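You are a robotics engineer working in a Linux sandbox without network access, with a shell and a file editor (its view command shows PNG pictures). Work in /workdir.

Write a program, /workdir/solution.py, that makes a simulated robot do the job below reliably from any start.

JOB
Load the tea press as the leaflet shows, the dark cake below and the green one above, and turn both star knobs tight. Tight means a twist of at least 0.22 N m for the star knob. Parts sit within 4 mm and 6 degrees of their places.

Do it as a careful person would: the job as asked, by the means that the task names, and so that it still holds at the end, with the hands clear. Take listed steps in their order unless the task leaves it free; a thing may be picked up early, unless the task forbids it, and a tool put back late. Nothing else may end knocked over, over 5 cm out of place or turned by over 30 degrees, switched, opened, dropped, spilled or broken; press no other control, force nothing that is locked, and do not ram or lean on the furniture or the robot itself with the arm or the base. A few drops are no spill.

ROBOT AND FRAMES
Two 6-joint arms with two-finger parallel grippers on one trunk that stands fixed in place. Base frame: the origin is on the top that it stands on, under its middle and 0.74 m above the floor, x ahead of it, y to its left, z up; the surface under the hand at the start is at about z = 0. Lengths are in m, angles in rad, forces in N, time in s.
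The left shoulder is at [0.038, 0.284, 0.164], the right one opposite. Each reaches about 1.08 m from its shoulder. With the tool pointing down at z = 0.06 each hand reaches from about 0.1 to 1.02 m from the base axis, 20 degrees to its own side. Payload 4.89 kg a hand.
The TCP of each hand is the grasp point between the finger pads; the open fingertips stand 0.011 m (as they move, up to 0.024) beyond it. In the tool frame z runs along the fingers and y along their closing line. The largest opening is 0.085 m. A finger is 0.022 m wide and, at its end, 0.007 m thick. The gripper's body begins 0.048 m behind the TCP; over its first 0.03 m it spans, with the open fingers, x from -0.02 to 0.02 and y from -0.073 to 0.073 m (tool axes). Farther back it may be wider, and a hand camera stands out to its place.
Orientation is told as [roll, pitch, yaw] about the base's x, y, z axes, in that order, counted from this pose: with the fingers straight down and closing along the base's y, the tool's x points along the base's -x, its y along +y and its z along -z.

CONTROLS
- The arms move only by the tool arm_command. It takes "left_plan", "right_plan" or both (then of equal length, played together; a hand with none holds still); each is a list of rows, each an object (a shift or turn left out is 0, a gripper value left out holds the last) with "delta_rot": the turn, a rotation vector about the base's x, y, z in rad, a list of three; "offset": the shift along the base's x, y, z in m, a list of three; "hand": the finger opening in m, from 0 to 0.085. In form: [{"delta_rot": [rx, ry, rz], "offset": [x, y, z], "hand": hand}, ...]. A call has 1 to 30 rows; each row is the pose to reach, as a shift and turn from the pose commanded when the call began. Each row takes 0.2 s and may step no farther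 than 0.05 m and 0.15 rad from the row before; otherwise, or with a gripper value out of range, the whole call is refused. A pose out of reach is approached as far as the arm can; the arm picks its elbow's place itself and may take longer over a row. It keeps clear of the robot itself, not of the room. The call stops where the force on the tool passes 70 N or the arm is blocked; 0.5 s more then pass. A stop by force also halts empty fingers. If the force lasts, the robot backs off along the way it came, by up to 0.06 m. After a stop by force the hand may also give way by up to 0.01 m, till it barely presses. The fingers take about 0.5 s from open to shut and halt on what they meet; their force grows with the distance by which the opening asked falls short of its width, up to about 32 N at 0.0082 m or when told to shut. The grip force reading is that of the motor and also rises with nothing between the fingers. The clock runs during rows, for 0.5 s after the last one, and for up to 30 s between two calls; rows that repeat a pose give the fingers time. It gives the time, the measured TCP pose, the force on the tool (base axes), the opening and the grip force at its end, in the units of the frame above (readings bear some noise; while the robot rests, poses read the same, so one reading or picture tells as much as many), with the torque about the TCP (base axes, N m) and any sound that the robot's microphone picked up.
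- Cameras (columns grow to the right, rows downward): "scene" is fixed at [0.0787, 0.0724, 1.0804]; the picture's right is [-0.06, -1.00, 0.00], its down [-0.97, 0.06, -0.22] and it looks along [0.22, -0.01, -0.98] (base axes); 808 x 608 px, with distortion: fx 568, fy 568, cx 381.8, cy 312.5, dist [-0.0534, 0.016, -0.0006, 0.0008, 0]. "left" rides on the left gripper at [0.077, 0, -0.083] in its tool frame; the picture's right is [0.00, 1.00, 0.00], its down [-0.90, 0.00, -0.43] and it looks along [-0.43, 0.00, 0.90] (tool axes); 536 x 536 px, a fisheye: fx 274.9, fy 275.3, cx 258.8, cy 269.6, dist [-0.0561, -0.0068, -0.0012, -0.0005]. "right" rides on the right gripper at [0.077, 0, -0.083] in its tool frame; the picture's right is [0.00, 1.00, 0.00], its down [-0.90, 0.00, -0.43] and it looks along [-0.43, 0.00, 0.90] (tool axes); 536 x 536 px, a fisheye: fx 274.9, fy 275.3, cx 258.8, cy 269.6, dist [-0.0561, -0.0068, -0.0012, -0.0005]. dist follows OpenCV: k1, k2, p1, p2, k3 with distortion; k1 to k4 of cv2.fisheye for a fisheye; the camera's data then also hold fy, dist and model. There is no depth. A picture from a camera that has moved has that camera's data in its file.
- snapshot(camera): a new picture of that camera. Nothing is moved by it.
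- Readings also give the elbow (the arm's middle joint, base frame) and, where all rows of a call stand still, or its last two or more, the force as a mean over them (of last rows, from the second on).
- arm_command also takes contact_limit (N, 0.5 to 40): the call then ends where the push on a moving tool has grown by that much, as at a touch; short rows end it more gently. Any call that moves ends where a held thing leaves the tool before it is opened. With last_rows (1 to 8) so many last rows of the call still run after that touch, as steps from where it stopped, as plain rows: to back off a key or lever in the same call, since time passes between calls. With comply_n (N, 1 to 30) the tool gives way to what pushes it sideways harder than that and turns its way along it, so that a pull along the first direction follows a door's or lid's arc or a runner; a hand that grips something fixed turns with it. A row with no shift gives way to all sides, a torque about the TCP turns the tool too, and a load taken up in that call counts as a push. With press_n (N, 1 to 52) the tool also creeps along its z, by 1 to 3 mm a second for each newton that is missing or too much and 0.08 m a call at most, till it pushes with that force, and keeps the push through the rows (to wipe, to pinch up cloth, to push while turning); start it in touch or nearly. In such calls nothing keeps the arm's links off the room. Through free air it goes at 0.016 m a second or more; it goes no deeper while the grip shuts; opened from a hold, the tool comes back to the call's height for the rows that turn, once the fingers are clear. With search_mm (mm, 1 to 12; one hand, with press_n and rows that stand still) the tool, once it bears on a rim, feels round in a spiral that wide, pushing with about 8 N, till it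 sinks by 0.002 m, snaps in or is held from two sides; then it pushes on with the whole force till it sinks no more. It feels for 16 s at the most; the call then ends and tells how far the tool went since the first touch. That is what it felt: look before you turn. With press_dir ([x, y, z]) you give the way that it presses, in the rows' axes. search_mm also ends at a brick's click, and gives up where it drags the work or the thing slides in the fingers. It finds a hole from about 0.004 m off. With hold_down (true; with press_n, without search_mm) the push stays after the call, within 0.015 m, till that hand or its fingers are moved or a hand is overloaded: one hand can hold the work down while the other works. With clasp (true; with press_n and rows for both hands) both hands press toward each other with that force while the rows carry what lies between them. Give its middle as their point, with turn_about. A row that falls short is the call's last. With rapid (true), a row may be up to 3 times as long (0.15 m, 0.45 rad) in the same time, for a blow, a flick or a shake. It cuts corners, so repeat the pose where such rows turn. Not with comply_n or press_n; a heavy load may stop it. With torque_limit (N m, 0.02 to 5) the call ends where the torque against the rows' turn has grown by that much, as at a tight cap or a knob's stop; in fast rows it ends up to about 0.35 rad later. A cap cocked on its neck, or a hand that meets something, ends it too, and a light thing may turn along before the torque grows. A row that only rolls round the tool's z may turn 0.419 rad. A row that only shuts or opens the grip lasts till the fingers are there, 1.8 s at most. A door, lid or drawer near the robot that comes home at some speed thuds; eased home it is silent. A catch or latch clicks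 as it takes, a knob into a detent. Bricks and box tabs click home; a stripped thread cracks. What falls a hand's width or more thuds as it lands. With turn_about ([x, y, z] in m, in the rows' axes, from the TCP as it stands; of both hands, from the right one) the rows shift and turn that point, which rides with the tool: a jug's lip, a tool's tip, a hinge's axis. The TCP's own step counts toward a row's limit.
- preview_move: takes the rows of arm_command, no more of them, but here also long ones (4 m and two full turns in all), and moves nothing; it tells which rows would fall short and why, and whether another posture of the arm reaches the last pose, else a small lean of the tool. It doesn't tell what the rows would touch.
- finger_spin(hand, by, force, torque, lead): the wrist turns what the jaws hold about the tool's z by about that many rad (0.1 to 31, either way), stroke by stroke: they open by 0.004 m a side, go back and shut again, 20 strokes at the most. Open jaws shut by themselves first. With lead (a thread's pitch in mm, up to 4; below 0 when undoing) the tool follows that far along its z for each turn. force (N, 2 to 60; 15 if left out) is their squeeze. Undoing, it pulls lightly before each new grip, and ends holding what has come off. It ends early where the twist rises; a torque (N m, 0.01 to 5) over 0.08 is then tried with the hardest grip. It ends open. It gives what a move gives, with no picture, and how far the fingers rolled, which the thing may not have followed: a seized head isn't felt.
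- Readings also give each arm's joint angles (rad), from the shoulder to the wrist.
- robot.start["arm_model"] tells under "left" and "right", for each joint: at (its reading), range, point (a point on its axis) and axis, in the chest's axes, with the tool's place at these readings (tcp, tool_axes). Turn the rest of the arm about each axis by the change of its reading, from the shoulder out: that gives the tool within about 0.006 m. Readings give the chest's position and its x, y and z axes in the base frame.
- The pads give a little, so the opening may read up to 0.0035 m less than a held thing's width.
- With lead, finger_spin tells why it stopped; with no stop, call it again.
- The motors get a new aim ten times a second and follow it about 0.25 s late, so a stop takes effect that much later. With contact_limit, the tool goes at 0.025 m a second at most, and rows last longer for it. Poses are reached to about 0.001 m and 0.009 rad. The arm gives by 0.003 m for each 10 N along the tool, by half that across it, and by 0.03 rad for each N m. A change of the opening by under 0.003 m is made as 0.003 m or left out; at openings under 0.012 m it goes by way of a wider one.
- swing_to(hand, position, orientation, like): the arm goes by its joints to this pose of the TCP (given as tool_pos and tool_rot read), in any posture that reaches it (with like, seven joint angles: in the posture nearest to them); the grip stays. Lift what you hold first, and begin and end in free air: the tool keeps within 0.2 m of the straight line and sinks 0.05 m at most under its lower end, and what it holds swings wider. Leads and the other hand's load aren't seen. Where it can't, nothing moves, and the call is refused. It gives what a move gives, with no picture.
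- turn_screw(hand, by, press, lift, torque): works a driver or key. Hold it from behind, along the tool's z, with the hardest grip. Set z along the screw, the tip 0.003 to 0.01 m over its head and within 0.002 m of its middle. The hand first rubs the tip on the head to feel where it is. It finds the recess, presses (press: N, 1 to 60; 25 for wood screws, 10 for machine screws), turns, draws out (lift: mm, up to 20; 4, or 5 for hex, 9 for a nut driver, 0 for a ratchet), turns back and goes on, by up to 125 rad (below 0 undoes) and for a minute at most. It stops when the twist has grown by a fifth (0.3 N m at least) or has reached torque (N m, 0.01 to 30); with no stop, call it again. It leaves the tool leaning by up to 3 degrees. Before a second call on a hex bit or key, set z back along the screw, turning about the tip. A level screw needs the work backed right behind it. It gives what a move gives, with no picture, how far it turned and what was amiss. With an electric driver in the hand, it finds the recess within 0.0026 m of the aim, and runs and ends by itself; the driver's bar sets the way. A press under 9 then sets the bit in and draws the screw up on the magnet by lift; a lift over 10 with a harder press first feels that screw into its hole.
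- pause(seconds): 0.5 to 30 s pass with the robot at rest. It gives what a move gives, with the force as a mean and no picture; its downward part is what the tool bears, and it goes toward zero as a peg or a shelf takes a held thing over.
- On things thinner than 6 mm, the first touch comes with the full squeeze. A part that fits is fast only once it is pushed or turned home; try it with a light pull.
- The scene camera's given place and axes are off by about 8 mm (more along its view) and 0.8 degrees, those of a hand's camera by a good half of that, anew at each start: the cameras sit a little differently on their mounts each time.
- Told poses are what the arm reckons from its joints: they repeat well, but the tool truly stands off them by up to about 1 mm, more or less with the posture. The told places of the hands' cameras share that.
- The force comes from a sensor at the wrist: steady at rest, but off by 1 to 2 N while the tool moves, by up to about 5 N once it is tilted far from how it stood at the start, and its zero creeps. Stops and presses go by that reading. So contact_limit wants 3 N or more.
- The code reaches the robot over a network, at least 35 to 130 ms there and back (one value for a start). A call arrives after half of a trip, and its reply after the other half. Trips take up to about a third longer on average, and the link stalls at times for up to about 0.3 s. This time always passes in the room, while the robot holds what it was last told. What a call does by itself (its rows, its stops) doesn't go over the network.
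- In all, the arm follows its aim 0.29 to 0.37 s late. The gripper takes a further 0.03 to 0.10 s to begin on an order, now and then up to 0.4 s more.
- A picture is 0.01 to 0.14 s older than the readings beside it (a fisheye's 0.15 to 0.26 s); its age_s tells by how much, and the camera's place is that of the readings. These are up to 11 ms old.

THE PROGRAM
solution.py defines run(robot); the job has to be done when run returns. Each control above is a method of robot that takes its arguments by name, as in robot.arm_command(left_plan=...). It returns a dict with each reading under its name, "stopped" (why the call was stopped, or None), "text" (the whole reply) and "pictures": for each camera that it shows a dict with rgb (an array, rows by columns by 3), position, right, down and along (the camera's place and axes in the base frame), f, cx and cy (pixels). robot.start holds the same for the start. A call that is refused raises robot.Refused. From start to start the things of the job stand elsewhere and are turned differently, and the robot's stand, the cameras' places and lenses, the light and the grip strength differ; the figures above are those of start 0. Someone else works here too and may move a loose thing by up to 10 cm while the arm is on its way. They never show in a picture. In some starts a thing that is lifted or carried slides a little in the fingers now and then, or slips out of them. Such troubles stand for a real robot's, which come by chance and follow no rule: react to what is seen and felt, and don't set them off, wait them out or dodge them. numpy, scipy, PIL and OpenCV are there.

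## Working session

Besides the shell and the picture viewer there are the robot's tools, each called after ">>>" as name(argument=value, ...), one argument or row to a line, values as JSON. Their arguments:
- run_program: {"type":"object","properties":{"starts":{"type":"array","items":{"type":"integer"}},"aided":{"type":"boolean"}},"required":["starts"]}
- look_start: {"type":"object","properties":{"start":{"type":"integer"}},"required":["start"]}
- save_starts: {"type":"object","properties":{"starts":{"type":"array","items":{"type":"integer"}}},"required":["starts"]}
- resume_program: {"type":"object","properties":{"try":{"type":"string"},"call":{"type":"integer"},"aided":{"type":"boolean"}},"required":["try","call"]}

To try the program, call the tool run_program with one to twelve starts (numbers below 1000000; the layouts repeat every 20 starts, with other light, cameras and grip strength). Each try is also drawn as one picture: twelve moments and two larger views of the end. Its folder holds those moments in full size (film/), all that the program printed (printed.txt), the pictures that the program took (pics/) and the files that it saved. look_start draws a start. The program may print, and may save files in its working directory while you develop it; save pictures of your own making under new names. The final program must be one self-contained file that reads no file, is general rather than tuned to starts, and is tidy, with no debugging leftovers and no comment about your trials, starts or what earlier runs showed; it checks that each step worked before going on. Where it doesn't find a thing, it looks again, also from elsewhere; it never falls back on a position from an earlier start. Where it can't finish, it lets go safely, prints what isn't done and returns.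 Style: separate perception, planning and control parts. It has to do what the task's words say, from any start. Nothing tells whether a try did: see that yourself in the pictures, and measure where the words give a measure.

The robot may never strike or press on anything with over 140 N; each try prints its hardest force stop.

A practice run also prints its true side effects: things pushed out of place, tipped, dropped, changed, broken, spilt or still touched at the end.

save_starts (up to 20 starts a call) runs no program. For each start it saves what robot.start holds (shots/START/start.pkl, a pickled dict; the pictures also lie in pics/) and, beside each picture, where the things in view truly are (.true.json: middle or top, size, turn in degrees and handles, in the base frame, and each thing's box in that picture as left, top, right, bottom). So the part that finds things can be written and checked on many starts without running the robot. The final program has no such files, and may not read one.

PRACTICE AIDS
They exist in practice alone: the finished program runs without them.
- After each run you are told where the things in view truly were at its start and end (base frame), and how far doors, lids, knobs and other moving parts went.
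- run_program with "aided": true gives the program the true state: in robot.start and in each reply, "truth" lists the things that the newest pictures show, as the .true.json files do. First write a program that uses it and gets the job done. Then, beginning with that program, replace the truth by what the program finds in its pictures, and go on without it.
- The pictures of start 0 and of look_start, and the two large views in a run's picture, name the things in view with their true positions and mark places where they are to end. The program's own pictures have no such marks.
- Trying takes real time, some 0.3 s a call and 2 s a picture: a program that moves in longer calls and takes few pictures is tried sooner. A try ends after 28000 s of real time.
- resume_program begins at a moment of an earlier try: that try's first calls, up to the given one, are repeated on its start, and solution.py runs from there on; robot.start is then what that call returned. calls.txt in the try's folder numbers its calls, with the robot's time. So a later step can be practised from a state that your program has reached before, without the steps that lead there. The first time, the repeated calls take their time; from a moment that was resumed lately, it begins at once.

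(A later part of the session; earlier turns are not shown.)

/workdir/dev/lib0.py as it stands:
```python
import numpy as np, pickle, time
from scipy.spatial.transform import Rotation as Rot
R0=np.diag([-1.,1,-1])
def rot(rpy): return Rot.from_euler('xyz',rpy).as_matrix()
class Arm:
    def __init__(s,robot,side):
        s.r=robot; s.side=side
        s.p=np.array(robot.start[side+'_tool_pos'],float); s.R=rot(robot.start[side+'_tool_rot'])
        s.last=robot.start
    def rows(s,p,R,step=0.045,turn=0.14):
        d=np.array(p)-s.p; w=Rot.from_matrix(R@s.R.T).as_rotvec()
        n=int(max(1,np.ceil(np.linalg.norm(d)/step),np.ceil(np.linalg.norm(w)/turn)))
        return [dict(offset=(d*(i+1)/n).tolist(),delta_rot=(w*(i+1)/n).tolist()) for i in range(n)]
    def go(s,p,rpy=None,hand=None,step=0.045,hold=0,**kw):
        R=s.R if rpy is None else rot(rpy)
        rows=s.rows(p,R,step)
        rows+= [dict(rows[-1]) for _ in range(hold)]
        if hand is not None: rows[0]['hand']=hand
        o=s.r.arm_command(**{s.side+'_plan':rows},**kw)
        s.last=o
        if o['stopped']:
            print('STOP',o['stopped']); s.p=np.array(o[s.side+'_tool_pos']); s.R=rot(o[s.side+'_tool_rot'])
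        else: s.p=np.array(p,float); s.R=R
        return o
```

```bash
cd /workdir; cat > dev/cam.py <<'E'
import numpy as np,cv2
def project(c,P):
    P=np.asarray(P,float); d=P-np.asarray(c['position'])
    x=d@np.asarray(c['right']);y=d@np.asarray(c['down']);z=d@np.asarray(c['along'])
    k=c['dist']
    if c['model']=='fisheye':
        r=np.hypot(x,y)+1e-12; th=np.arctan2(r,z); t2=th*th
        td=th*(1+t2*(k[0]+t2*(k[1]+t2*(k[2]+t2*k[3]))))
        u,v=x/r*td,y/r*td
    else:
        a,b=x/z,y/z; r2=a*a+b*b; s=1+r2*(k[0]+r2*(k[1]+r2*k[4]))
        u=a*s+2*k[2]*a*b+k[3]*(r2+2*a*a); v=b*s+k[2]*(r2+2*b*b)+2*k[3]*a*b
    return np.stack([c['cx']+c['f']*u,c['cy']+c['fy']*v],-1)
def vplane(c,P,w=0.04,n=500):
    """orthophoto on the vertical plane through P facing the camera"""
    P=np.array(P,float); h=P-np.asarray(c['position']); h[2]=0; h/=np.linalg.norm(h); r=np.array([h[1],-h[0],0])
    g=np.linspace(-w,w,n); X=P+g[None,:,None]*r-g[:,None,None]*np.array([0,0,1.])
    uv=project(c,X).astype(np.float32)
    return cv2.remap(c['rgb'][...,::-1].copy(),uv[...,0],uv[...,1],cv2.INTER_CUBIC)
def hplane(c,P,w=0.04,n=500):
    P=np.array(P,float)
    g=np.linspace(-w,w,n); X=P-g[None,:,None]*np.array([0,1.,0])-g[:,None,None]*np.array([1.,0,0])
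    uv=project(c,X).astype(np.float32)
    return cv2.remap(c['rgb'][...,::-1].copy(),uv[...,0],uv[...,1],cv2.INTER_CUBIC)
E
python3 - <<'E'
import pickle,cv2,numpy as np,sys
sys.path.insert(0,'dev'); from cam import *
out=pickle.load(open('runs/003_start0/out.pkl','rb'))
P=[o['pictures'][c] for t,c,o in out]
ims=[cv2.rotate(p['rgb'][...,::-1],cv2.ROTATE_180) for p in P]
cv2.imwrite('dev/a.png',np.vstack([np.hstack([ims[i] for i in (2,3,4)]),np.hstack(ims[7:10])]))
s12=pickle.load(open('shots/12/start.pkl','rb'))['pictures']['scene']
s17=pickle.load(open('shots/17/start.pkl','rb'))['pictures']['scene']
g=lambda im:(255*(im/255.)**0.7).astype(np.uint8)
a=[vplane(P[0],[0.426,0.32,0.012]),g(vplane(P[5],[0.334,-0.355,0.012])),g(hplane(P[6],[0.334,-0.355,0.024]))]
b=[vplane(s12,[0.344,-0.303,0.012]),g(vplane(s12,[0.443,-0.409,0.012])),vplane(s17,[0.202,0.039,0.011])]
cv2.imwrite('dev/b.png',np.vstack([np.hstack(a),np.hstack(b)]))
E
```

```text
(no output)
```

View /workdir/dev/a.png

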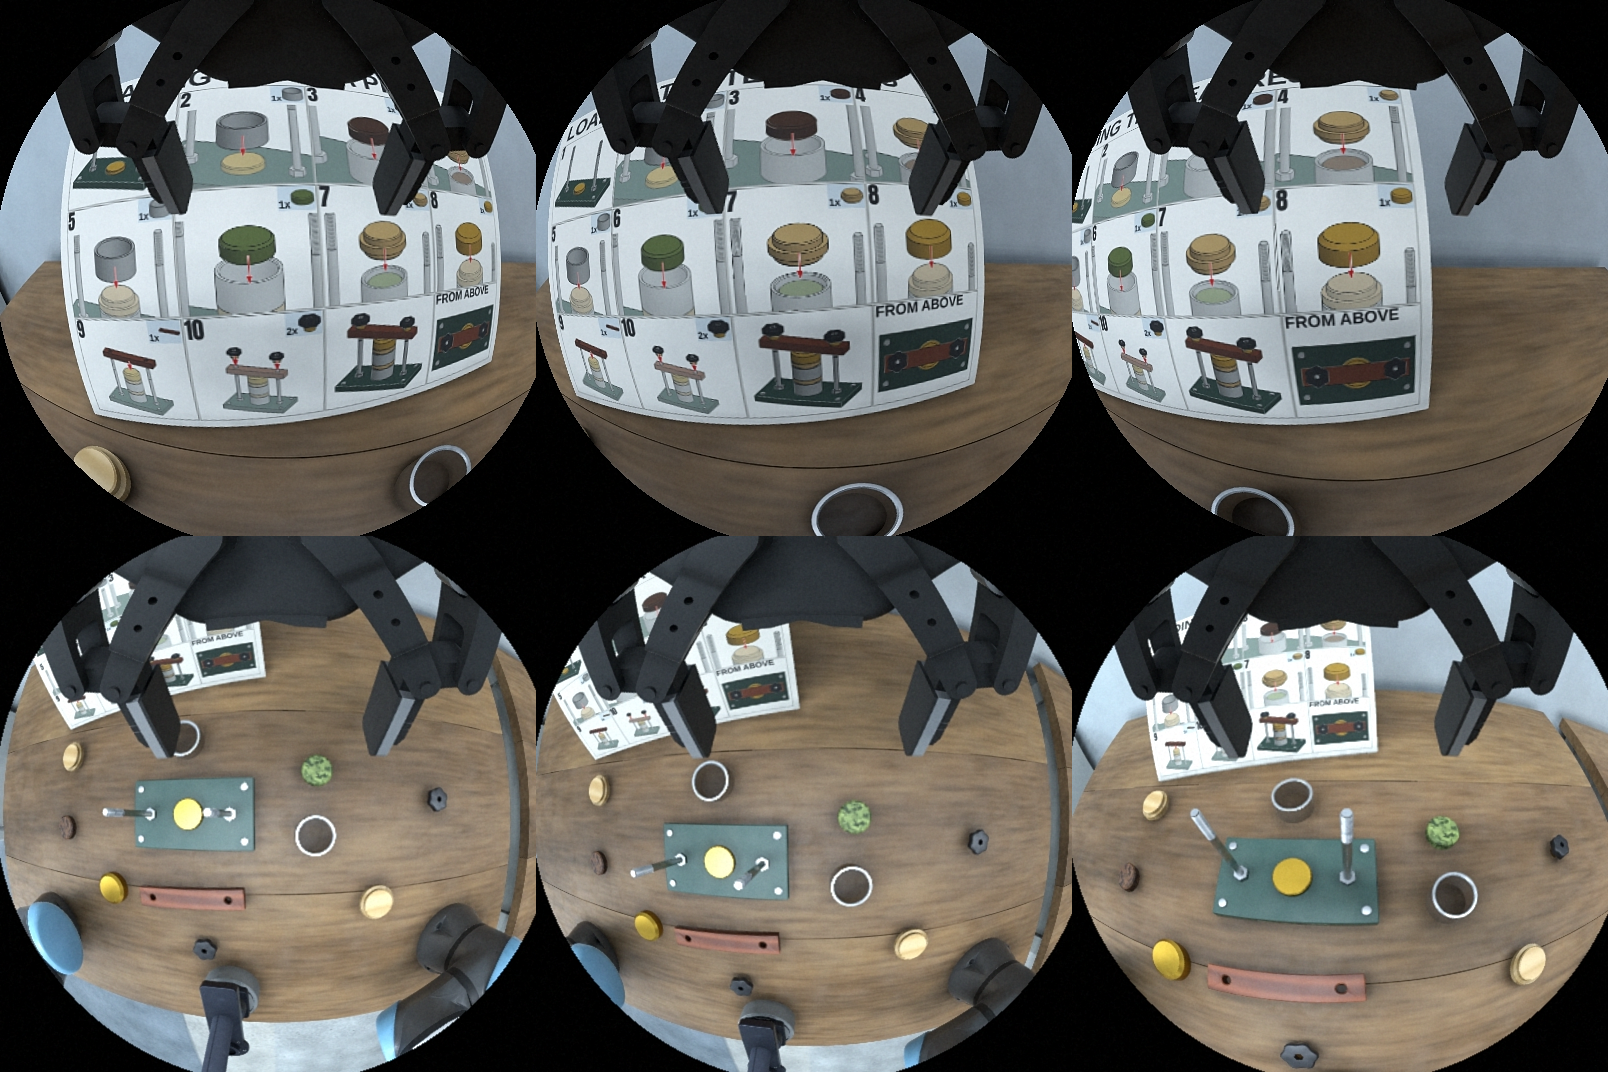

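View /workdir/dev/b.png

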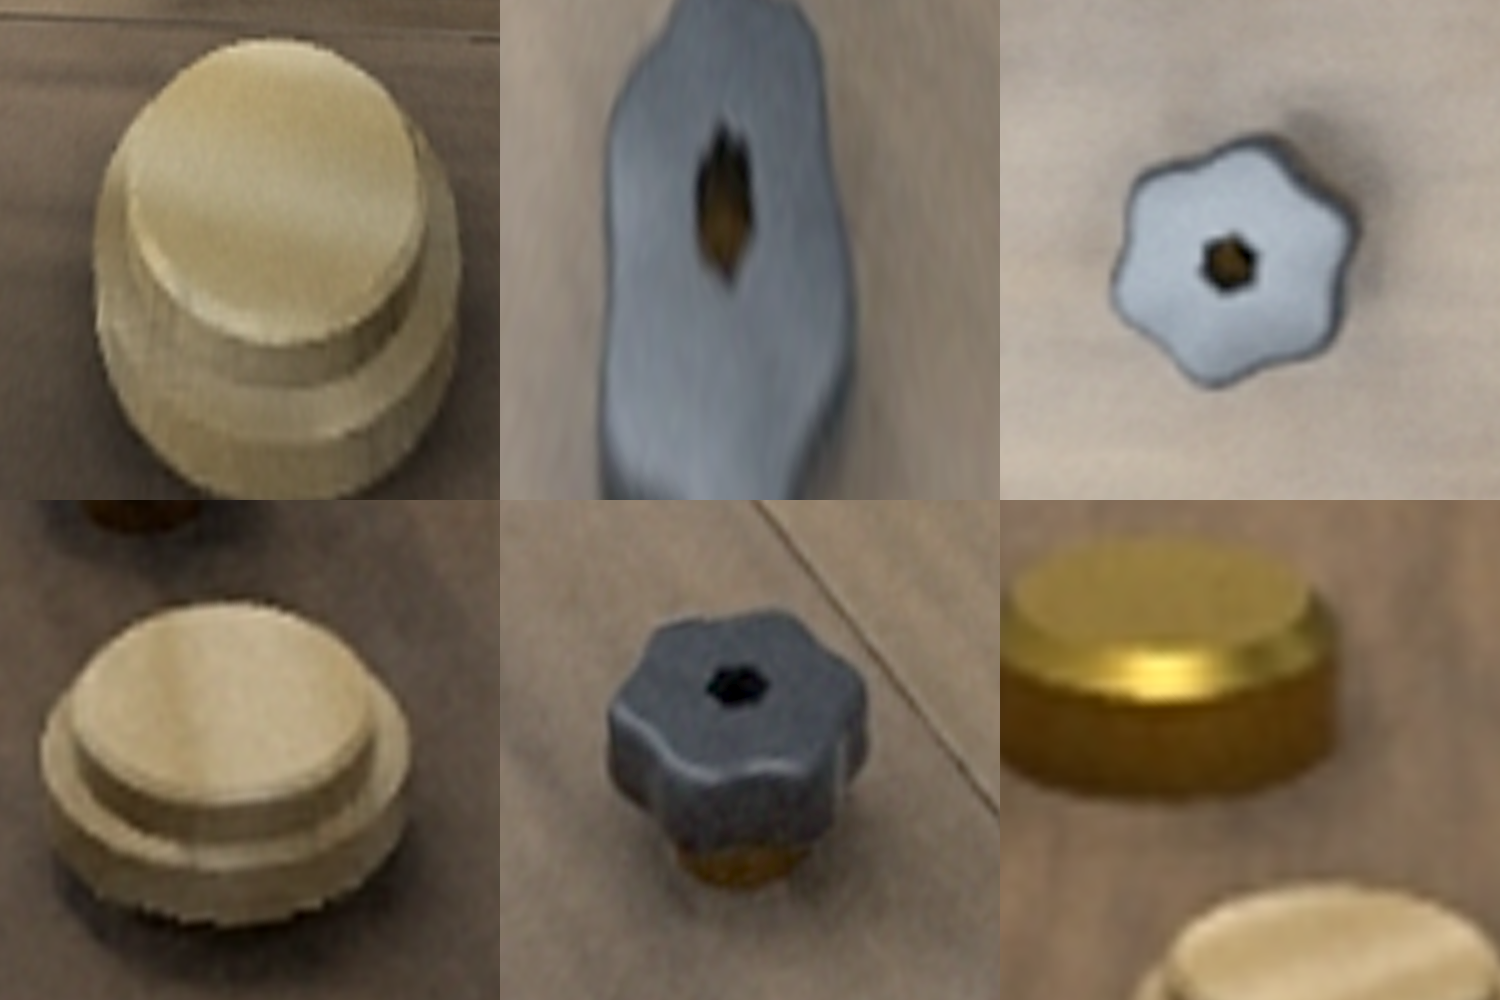

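View /workdir/runs/003_start0/film.png

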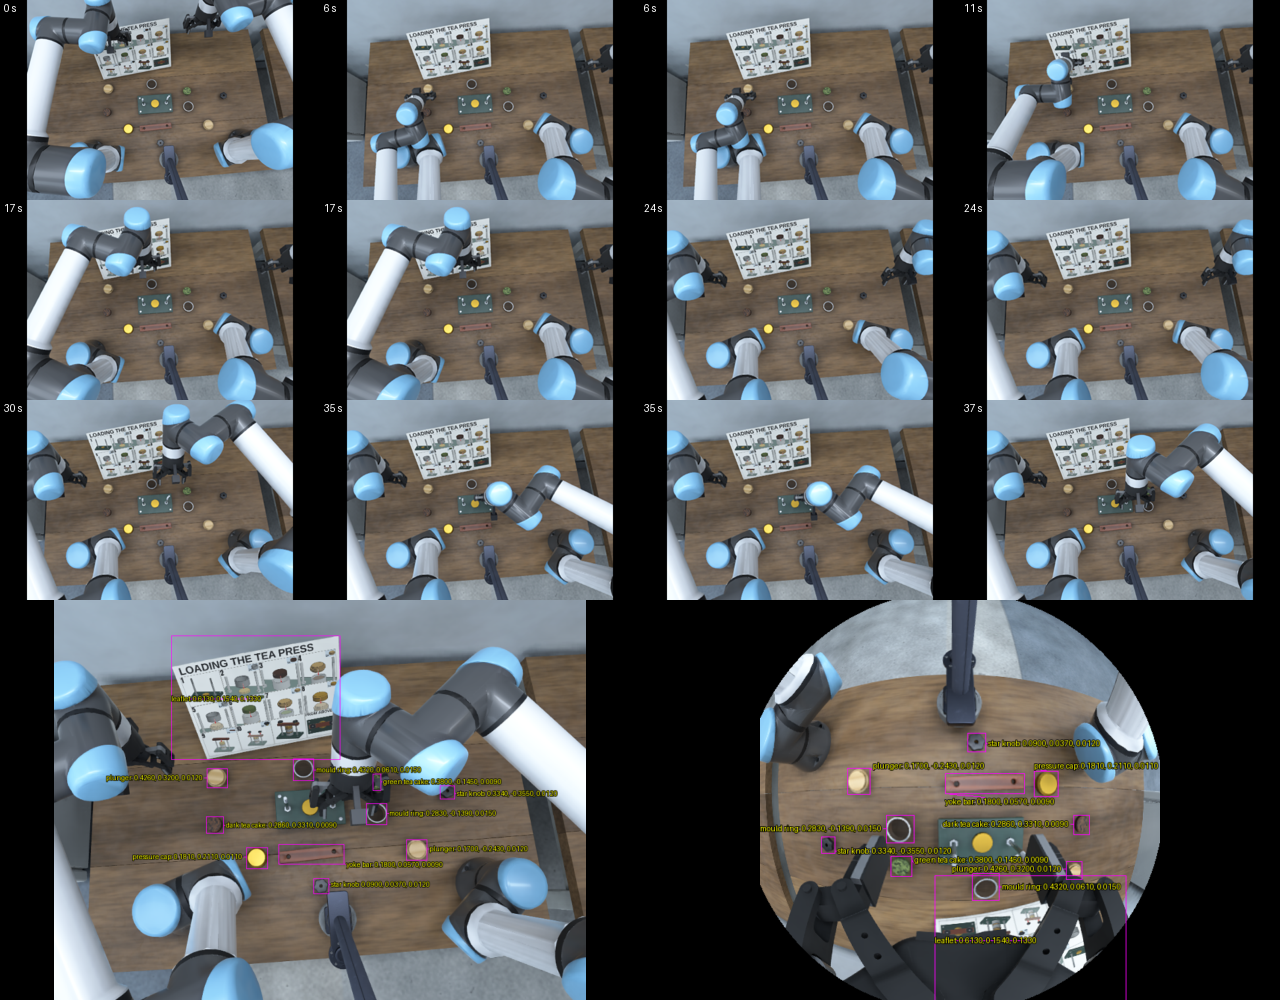

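```bash
cd /workdir; python3 - <<'E'
import pickle,numpy as np
for i in range(20):
    s=pickle.load(open(f'shots/{i}/start.pkl','rb'))
    c=s['pictures']['scene']
    print(i,c['position'],c['along'],c['f'],c['rgb'].shape[:2],'L',s['left_tool_pos'],s['left_tool_rot'],'R',s['right_tool_pos'],s['pictures']['left']['f'],s['pictures']['left']['cx'],s['pictures']['left']['rgb'].shape[:2],s['pictures']['right']['f'],s['arm_model']['left']['point'][0])
E
```

```text
0 [0.0787 0.0724 1.0804] [ 0.216  -0.0137 -0.9763] 568.0 (608, 808) L [0.5204, 0.2114, 0.3437] [0.0, 0.0, 0.002] R [0.5408, -0.1507, 0.3772] 274.9 258.8 (536, 536) 274.9 [0.06, 0.42, 0.0]
1 [ 9.0000e-04 -5.2700e-02  1.1035e+00] [ 0.3746  0.2432 -0.8947] 648.8 (608, 808) L [0.5143, 0.5439, 0.3907] [-0.002, -0.002, -0.002] R [0.5605, 0.0262, 0.3316] 274.9 258.8 (536, 536) 274.9 [0.06, 0.42, 0.0]
2 [ 0.1101 -0.2341  1.107 ] [ 0.0677  0.3025 -0.9508] 527.2 (608, 808) L [0.4698, 0.3064, 0.4091] [0.0, 0.0, 0.0] R [0.4639, -0.1006, 0.4075] 274.9 258.8 (536, 536) 274.9 [0.06, 0.42, 0.0]
3 [-0.054   0.0508  1.0492] [ 0.3302 -0.0842 -0.9402] 534.5 (608, 808) L [0.4504, 0.1502, 0.4045] [0.0, 0.0, 0.0] R [0.5219, -0.2054, 0.4112] 274.9 258.8 (536, 536) 274.9 [0.06, 0.42, 0.0]
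4 [-0.0143 -0.0762  1.1168] [ 0.3562  0.1213 -0.9265] 779.0 (608, 808) L [0.482, 0.2875, 0.3918] [0.0, 0.0, 0.0] R [0.4682, -0.0804, 0.3398] 274.9 258.8 (536, 536) 274.9 [0.06, 0.42, 0.0]
5 [-0.0157 -0.1352  1.1924] [ 0.3667  0.246  -0.8972] 703.2 (608, 808) L [0.424, 0.5929, 0.403] [0.002, 0.0, 0.0] R [0.4749, 0.0035, 0.3883] 274.9 258.8 (536, 536) 274.9 [0.06, 0.42, 0.0]
6 [1.6710e-01 2.0000e-04 1.1034e+00] [ 0.1787 -0.0171 -0.9837] 745.6 (608, 808) L [0.5326, 0.1767, 0.3106] [0.0, 0.0, 0.0] R [0.5332, -0.1748, 0.3865] 274.9 258.8 (536, 536) 274.9 [0.06, 0.42, 0.0]
7 [-0.0221 -0.1181  1.1994] [ 0.3371  0.1168 -0.9342] 609.4 (608, 808) L [0.5869, 0.4364, 0.3662] [0.0, 0.0, 0.0] R [0.4605, -0.1161, 0.4133] 274.9 258.8 (536, 536) 274.9 [0.06, 0.42, 0.0]
8 [ 0.1201 -0.0938  1.1199] [ 0.1903  0.0014 -0.9817] 535.9 (608, 808) L [0.5543, 0.0847, 0.3395] [0.0, 0.0, 0.0] R [0.4978, -0.3629, 0.3606] 274.9 258.8 (536, 536) 274.9 [0.06, 0.42, 0.0]
9 [0.0696 0.3793 1.0595] [ 0.2284 -0.326  -0.9174] 659.5 (608, 808) L [0.4234, 0.4337, 0.3109] [-0.002, 0.002, -0.003] R [0.5611, -0.0067, 0.3198] 274.9 258.8 (536, 536) 274.9 [0.06, 0.42, 0.0]
10 [0.0066 0.0524 1.044 ] [ 0.3625 -0.0246 -0.9316] 740.4 (608, 808) L [0.5193, 0.2121, 0.3307] [0.0, 0.0, 0.0] R [0.5104, -0.2333, 0.3987] 274.9 258.8 (536, 536) 274.9 [0.06, 0.42, 0.0]
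11 [ 0.0114 -0.016   1.1045] [ 0.3617 -0.0337 -0.9317] 799.3 (608, 808) L [0.5412, 0.1477, 0.3655] [0.0, 0.0, -0.002] R [0.502, -0.2512, 0.3732] 274.9 258.8 (536, 536) 274.9 [0.06, 0.42, 0.0]
12 [ 0.1542 -0.9962  0.4851] [ 0.0978  0.9305 -0.3529] 761.5 (608, 808) L [0.5731, 0.3867, 0.3834] [0.0, 0.0, 0.0] R [0.4677, -0.0811, 0.3963] 274.9 258.8 (536, 536) 274.9 [0.06, 0.42, 0.0]
13 [-0.0405 -0.0127  1.166 ] [ 0.3769  0.1516 -0.9138] 651.9 (608, 808) L [0.5812, 0.4398, 0.3956] [0.0, 0.0, 0.0] R [0.4728, -0.0455, 0.3875] 274.9 258.8 (536, 536) 274.9 [0.06, 0.42, 0.0]
14 [ 0.0632 -0.0209  1.1367] [ 0.247   0.0952 -0.9643] 688.3 (608, 808) L [0.4876, 0.4175, 0.3253] [0.0, 0.002, 0.0] R [0.5591, -0.0452, 0.3072] 274.9 258.8 (536, 536) 274.9 [0.06, 0.42, 0.0]
15 [0.0021 0.1703 1.1078] [ 0.2826 -0.1177 -0.952 ] 541.0 (608, 808) L [0.5327, 0.1768, 0.3725] [0.0, 0.0, 0.0] R [0.506, -0.242, 0.3233] 274.9 258.8 (536, 536) 274.9 [0.06, 0.42, 0.0]
16 [-0.0164 -0.0374  1.1631] [ 0.2813  0.134  -0.9502] 537.8 (608, 808) L [0.5377, 0.4979, 0.3564] [0.0, 0.0, 0.0] R [0.4685, -0.078, 0.3769] 274.9 258.8 (536, 536) 274.9 [0.06, 0.42, 0.0]
17 [0.1779 1.2701 0.4997] [ 0.0862 -0.9576 -0.2748] 803.2 (608, 808) L [0.5898, 0.3006, 0.321] [-0.002, 0.0, 0.0] R [0.52, -0.2104, 0.3869] 274.9 258.8 (536, 536) 274.9 [0.06, 0.42, 0.0]
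18 [0.1344 0.1715 1.0391] [ 0.2269 -0.1956 -0.9541] 580.9 (608, 808) L [0.5159, 0.2208, 0.3963] [0.0, 0.002, 0.0] R [0.5154, -0.2219, 0.3851] 274.9 258.8 (536, 536) 274.9 [0.06, 0.42, 0.0]
19 [ 0.0457 -0.1854  1.0558] [ 0.3387  0.1711 -0.9252] 803.2 (608, 808) L [0.4616, 0.1102, 0.4014] [0.0, 0.0, 0.0] R [0.4978, -0.2587, 0.3519] 274.9 258.8 (536, 536) 274.9 [0.06, 0.42, 0.0]
```

```bash
cd /workdir; cat > dev/rough.py <<'E'
def ortho(c,z,x0=-0.05,x1=0.65,y0=-0.58,y1=0.58,res=0.002):
    xs=np.arange(x0,x1,res); ys=np.arange(y0,y1,res)
    X=np.stack([*np.meshgrid(xs,ys,indexing='ij'),np.full((len(xs),len(ys)),z)],-1)
    uv=project(c,X).astype(np.float32)
    return cv2.remap(np.ascontiguousarray(c['rgb']),uv[...,0],uv[...,1],cv2.INTER_LINEAR),xs,ys
def rough_press(c):
    im,xs,ys=ortho(c,0.018)
    l=np.log(im.astype(np.float32)+4)
    ok=im.max(-1)>15
    gr=l[...,1]-l[...,0]; gb=l[...,1]-l[...,2]
    teal=((gr>0.12)&(gb>-0.12)&(gb<0.25)&ok).astype(np.float32); yel=((gb>0.5)&(gr>-0.5)).astype(np.float32)
    g=np.arange(-25,26)*0.002; r=np.hypot(*np.meshgrid(g,g))
    k1=(r<0.02).astype(np.float32); k2=((r>0.03)&(r<0.048)).astype(np.float32)
    s=cv2.filter2D(teal,-1,k2/k2.sum())*cv2.filter2D(yel,-1,k1/k1.sum())
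    i,j=np.unravel_index(s.argmax(),s.shape)
    return np.array([xs[i],ys[j]]),s.max()
E
python3 - <<'E'
import pickle,sys
exec(open('dev/cam.py').read()); exec(open('dev/rough.py').read())
for i in range(20):
    s=pickle.load(open(f'shots/{i}/start.pkl','rb'))
    print(i,[(p.round(3).tolist(),round(float(q),2)) for p,q in (rough_press(s['pictures'][c]) for c in ('scene','left','right'))])
E
cat dev/lib0.py dev/cam.py dev/rough.py > solution.py; cat >> solution.py <<'E'
def run(robot):
    L=Arm(robot,'left'); R=Arm(robot,'right')
    out=[]
    def snap(c,tag):
        o=robot.snapshot(camera=c); o['arm']=(L if c=='left' else R).last; out.append((tag,c,o)); return o['pictures'][c]
    t=time.time()
    L.go([0.34,0.30,0.33],[0,0,0],hold=2); R.go([0.34,-0.30,0.33],[0,0,0],hold=2)
    f=[rough_press(snap(c,'survey')) for c in ('left','right','scene')]
    p=max(f,key=lambda a:a[1])[0]; print(f)
    for A,sg in ((L,1),(R,-1)):
        for dx,z,yaw in ((0.0,0.30,0),(0.0,0.185,-1.4),(0,0.185,0),(0,0.185,1.4)):
            A.go([p[0]+dx,p[1],z],[0,0,yaw],hold=2); snap(A.side,'cal')
            print(A.p,yaw,A.last[A.side+'_tool_pos'],A.last[A.side+'_tool_rot'])
        A.go([p[0],p[1],0.33],[0,0,0])
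        A.go([0.34,0.30*sg,0.33],[0,0,0])
    print('real',time.time()-t)
    pickle.dump(out,open('out.pkl','wb'))
E
```

```text
0 [([0.306, 0.046], 1.0), ([0.314, 0.042], 1.0), ([0.308, 0.054], 1.0)]
1 [([0.302, 0.098], 1.0), ([0.318, 0.086], 0.87), ([0.316, 0.102], 1.0)]
2 [([0.352, 0.064], 0.99), ([0.37, 0.046], 0.72), ([0.368, 0.048], 0.89)]
3 [([0.162, -0.008], 1.0), ([0.144, -0.004], 1.0), ([0.172, -0.006], 1.0)]
4 [([0.322, 0.04], 1.0), ([0.316, 0.044], 0.87), ([0.312, 0.052], 0.96)]
5 [([0.312, 0.094], 1.0), ([0.322, 0.098], 0.7), ([0.314, 0.09], 0.23)]
6 [([0.364, 0.034], 1.0), ([0.358, 0.044], 1.0), ([0.354, 0.05], 0.83)]
7 [([0.362, -0.032], 0.94), ([0.36, -0.038], 0.88), ([0.21, 0.57], 0.0)]
8 [([0.344, -0.046], 1.0), ([0.356, -0.06], 1.0), ([0.366, -0.052], 0.83)]
9 [([0.376, 0.038], 1.0), ([0.356, 0.046], 0.6), ([0.358, 0.05], 1.0)]
10 [([0.368, 0.038], 1.0), ([0.362, 0.044], 0.95), ([0.368, 0.05], 0.87)]
11 [([0.364, -0.044], 1.0), ([0.366, -0.05], 0.91), ([0.362, -0.054], 0.24)]
12 [([0.3, 0.0], 0.67), ([0.312, 0.006], 0.89), ([0.266, 0.214], 0.0)]
13 [([0.278, 0.054], 1.0), ([0.262, 0.042], 0.85), ([0.268, 0.048], 1.0)]
14 [([0.38, 0.046], 1.0), ([0.37, 0.044], 0.73), ([0.364, 0.048], 0.99)]
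15 [([0.26, 0.004], 1.0), ([0.26, 0.0], 1.0), ([0.262, -0.002], 0.92)]
16 [([0.306, -0.006], 1.0), ([0.316, 0.01], 0.88), ([0.32, -0.002], 0.08)]
17 [([0.38, 0.012], 0.59), ([0.368, 0.05], 0.92), ([0.368, 0.048], 0.89)]
18 [([0.35, -0.04], 1.0), ([0.372, -0.058], 0.88), ([0.364, -0.062], 0.91)]
19 [([0.36, -0.056], 1.0), ([0.354, -0.054], 0.95), ([0.366, -0.036], 0.89)]
```

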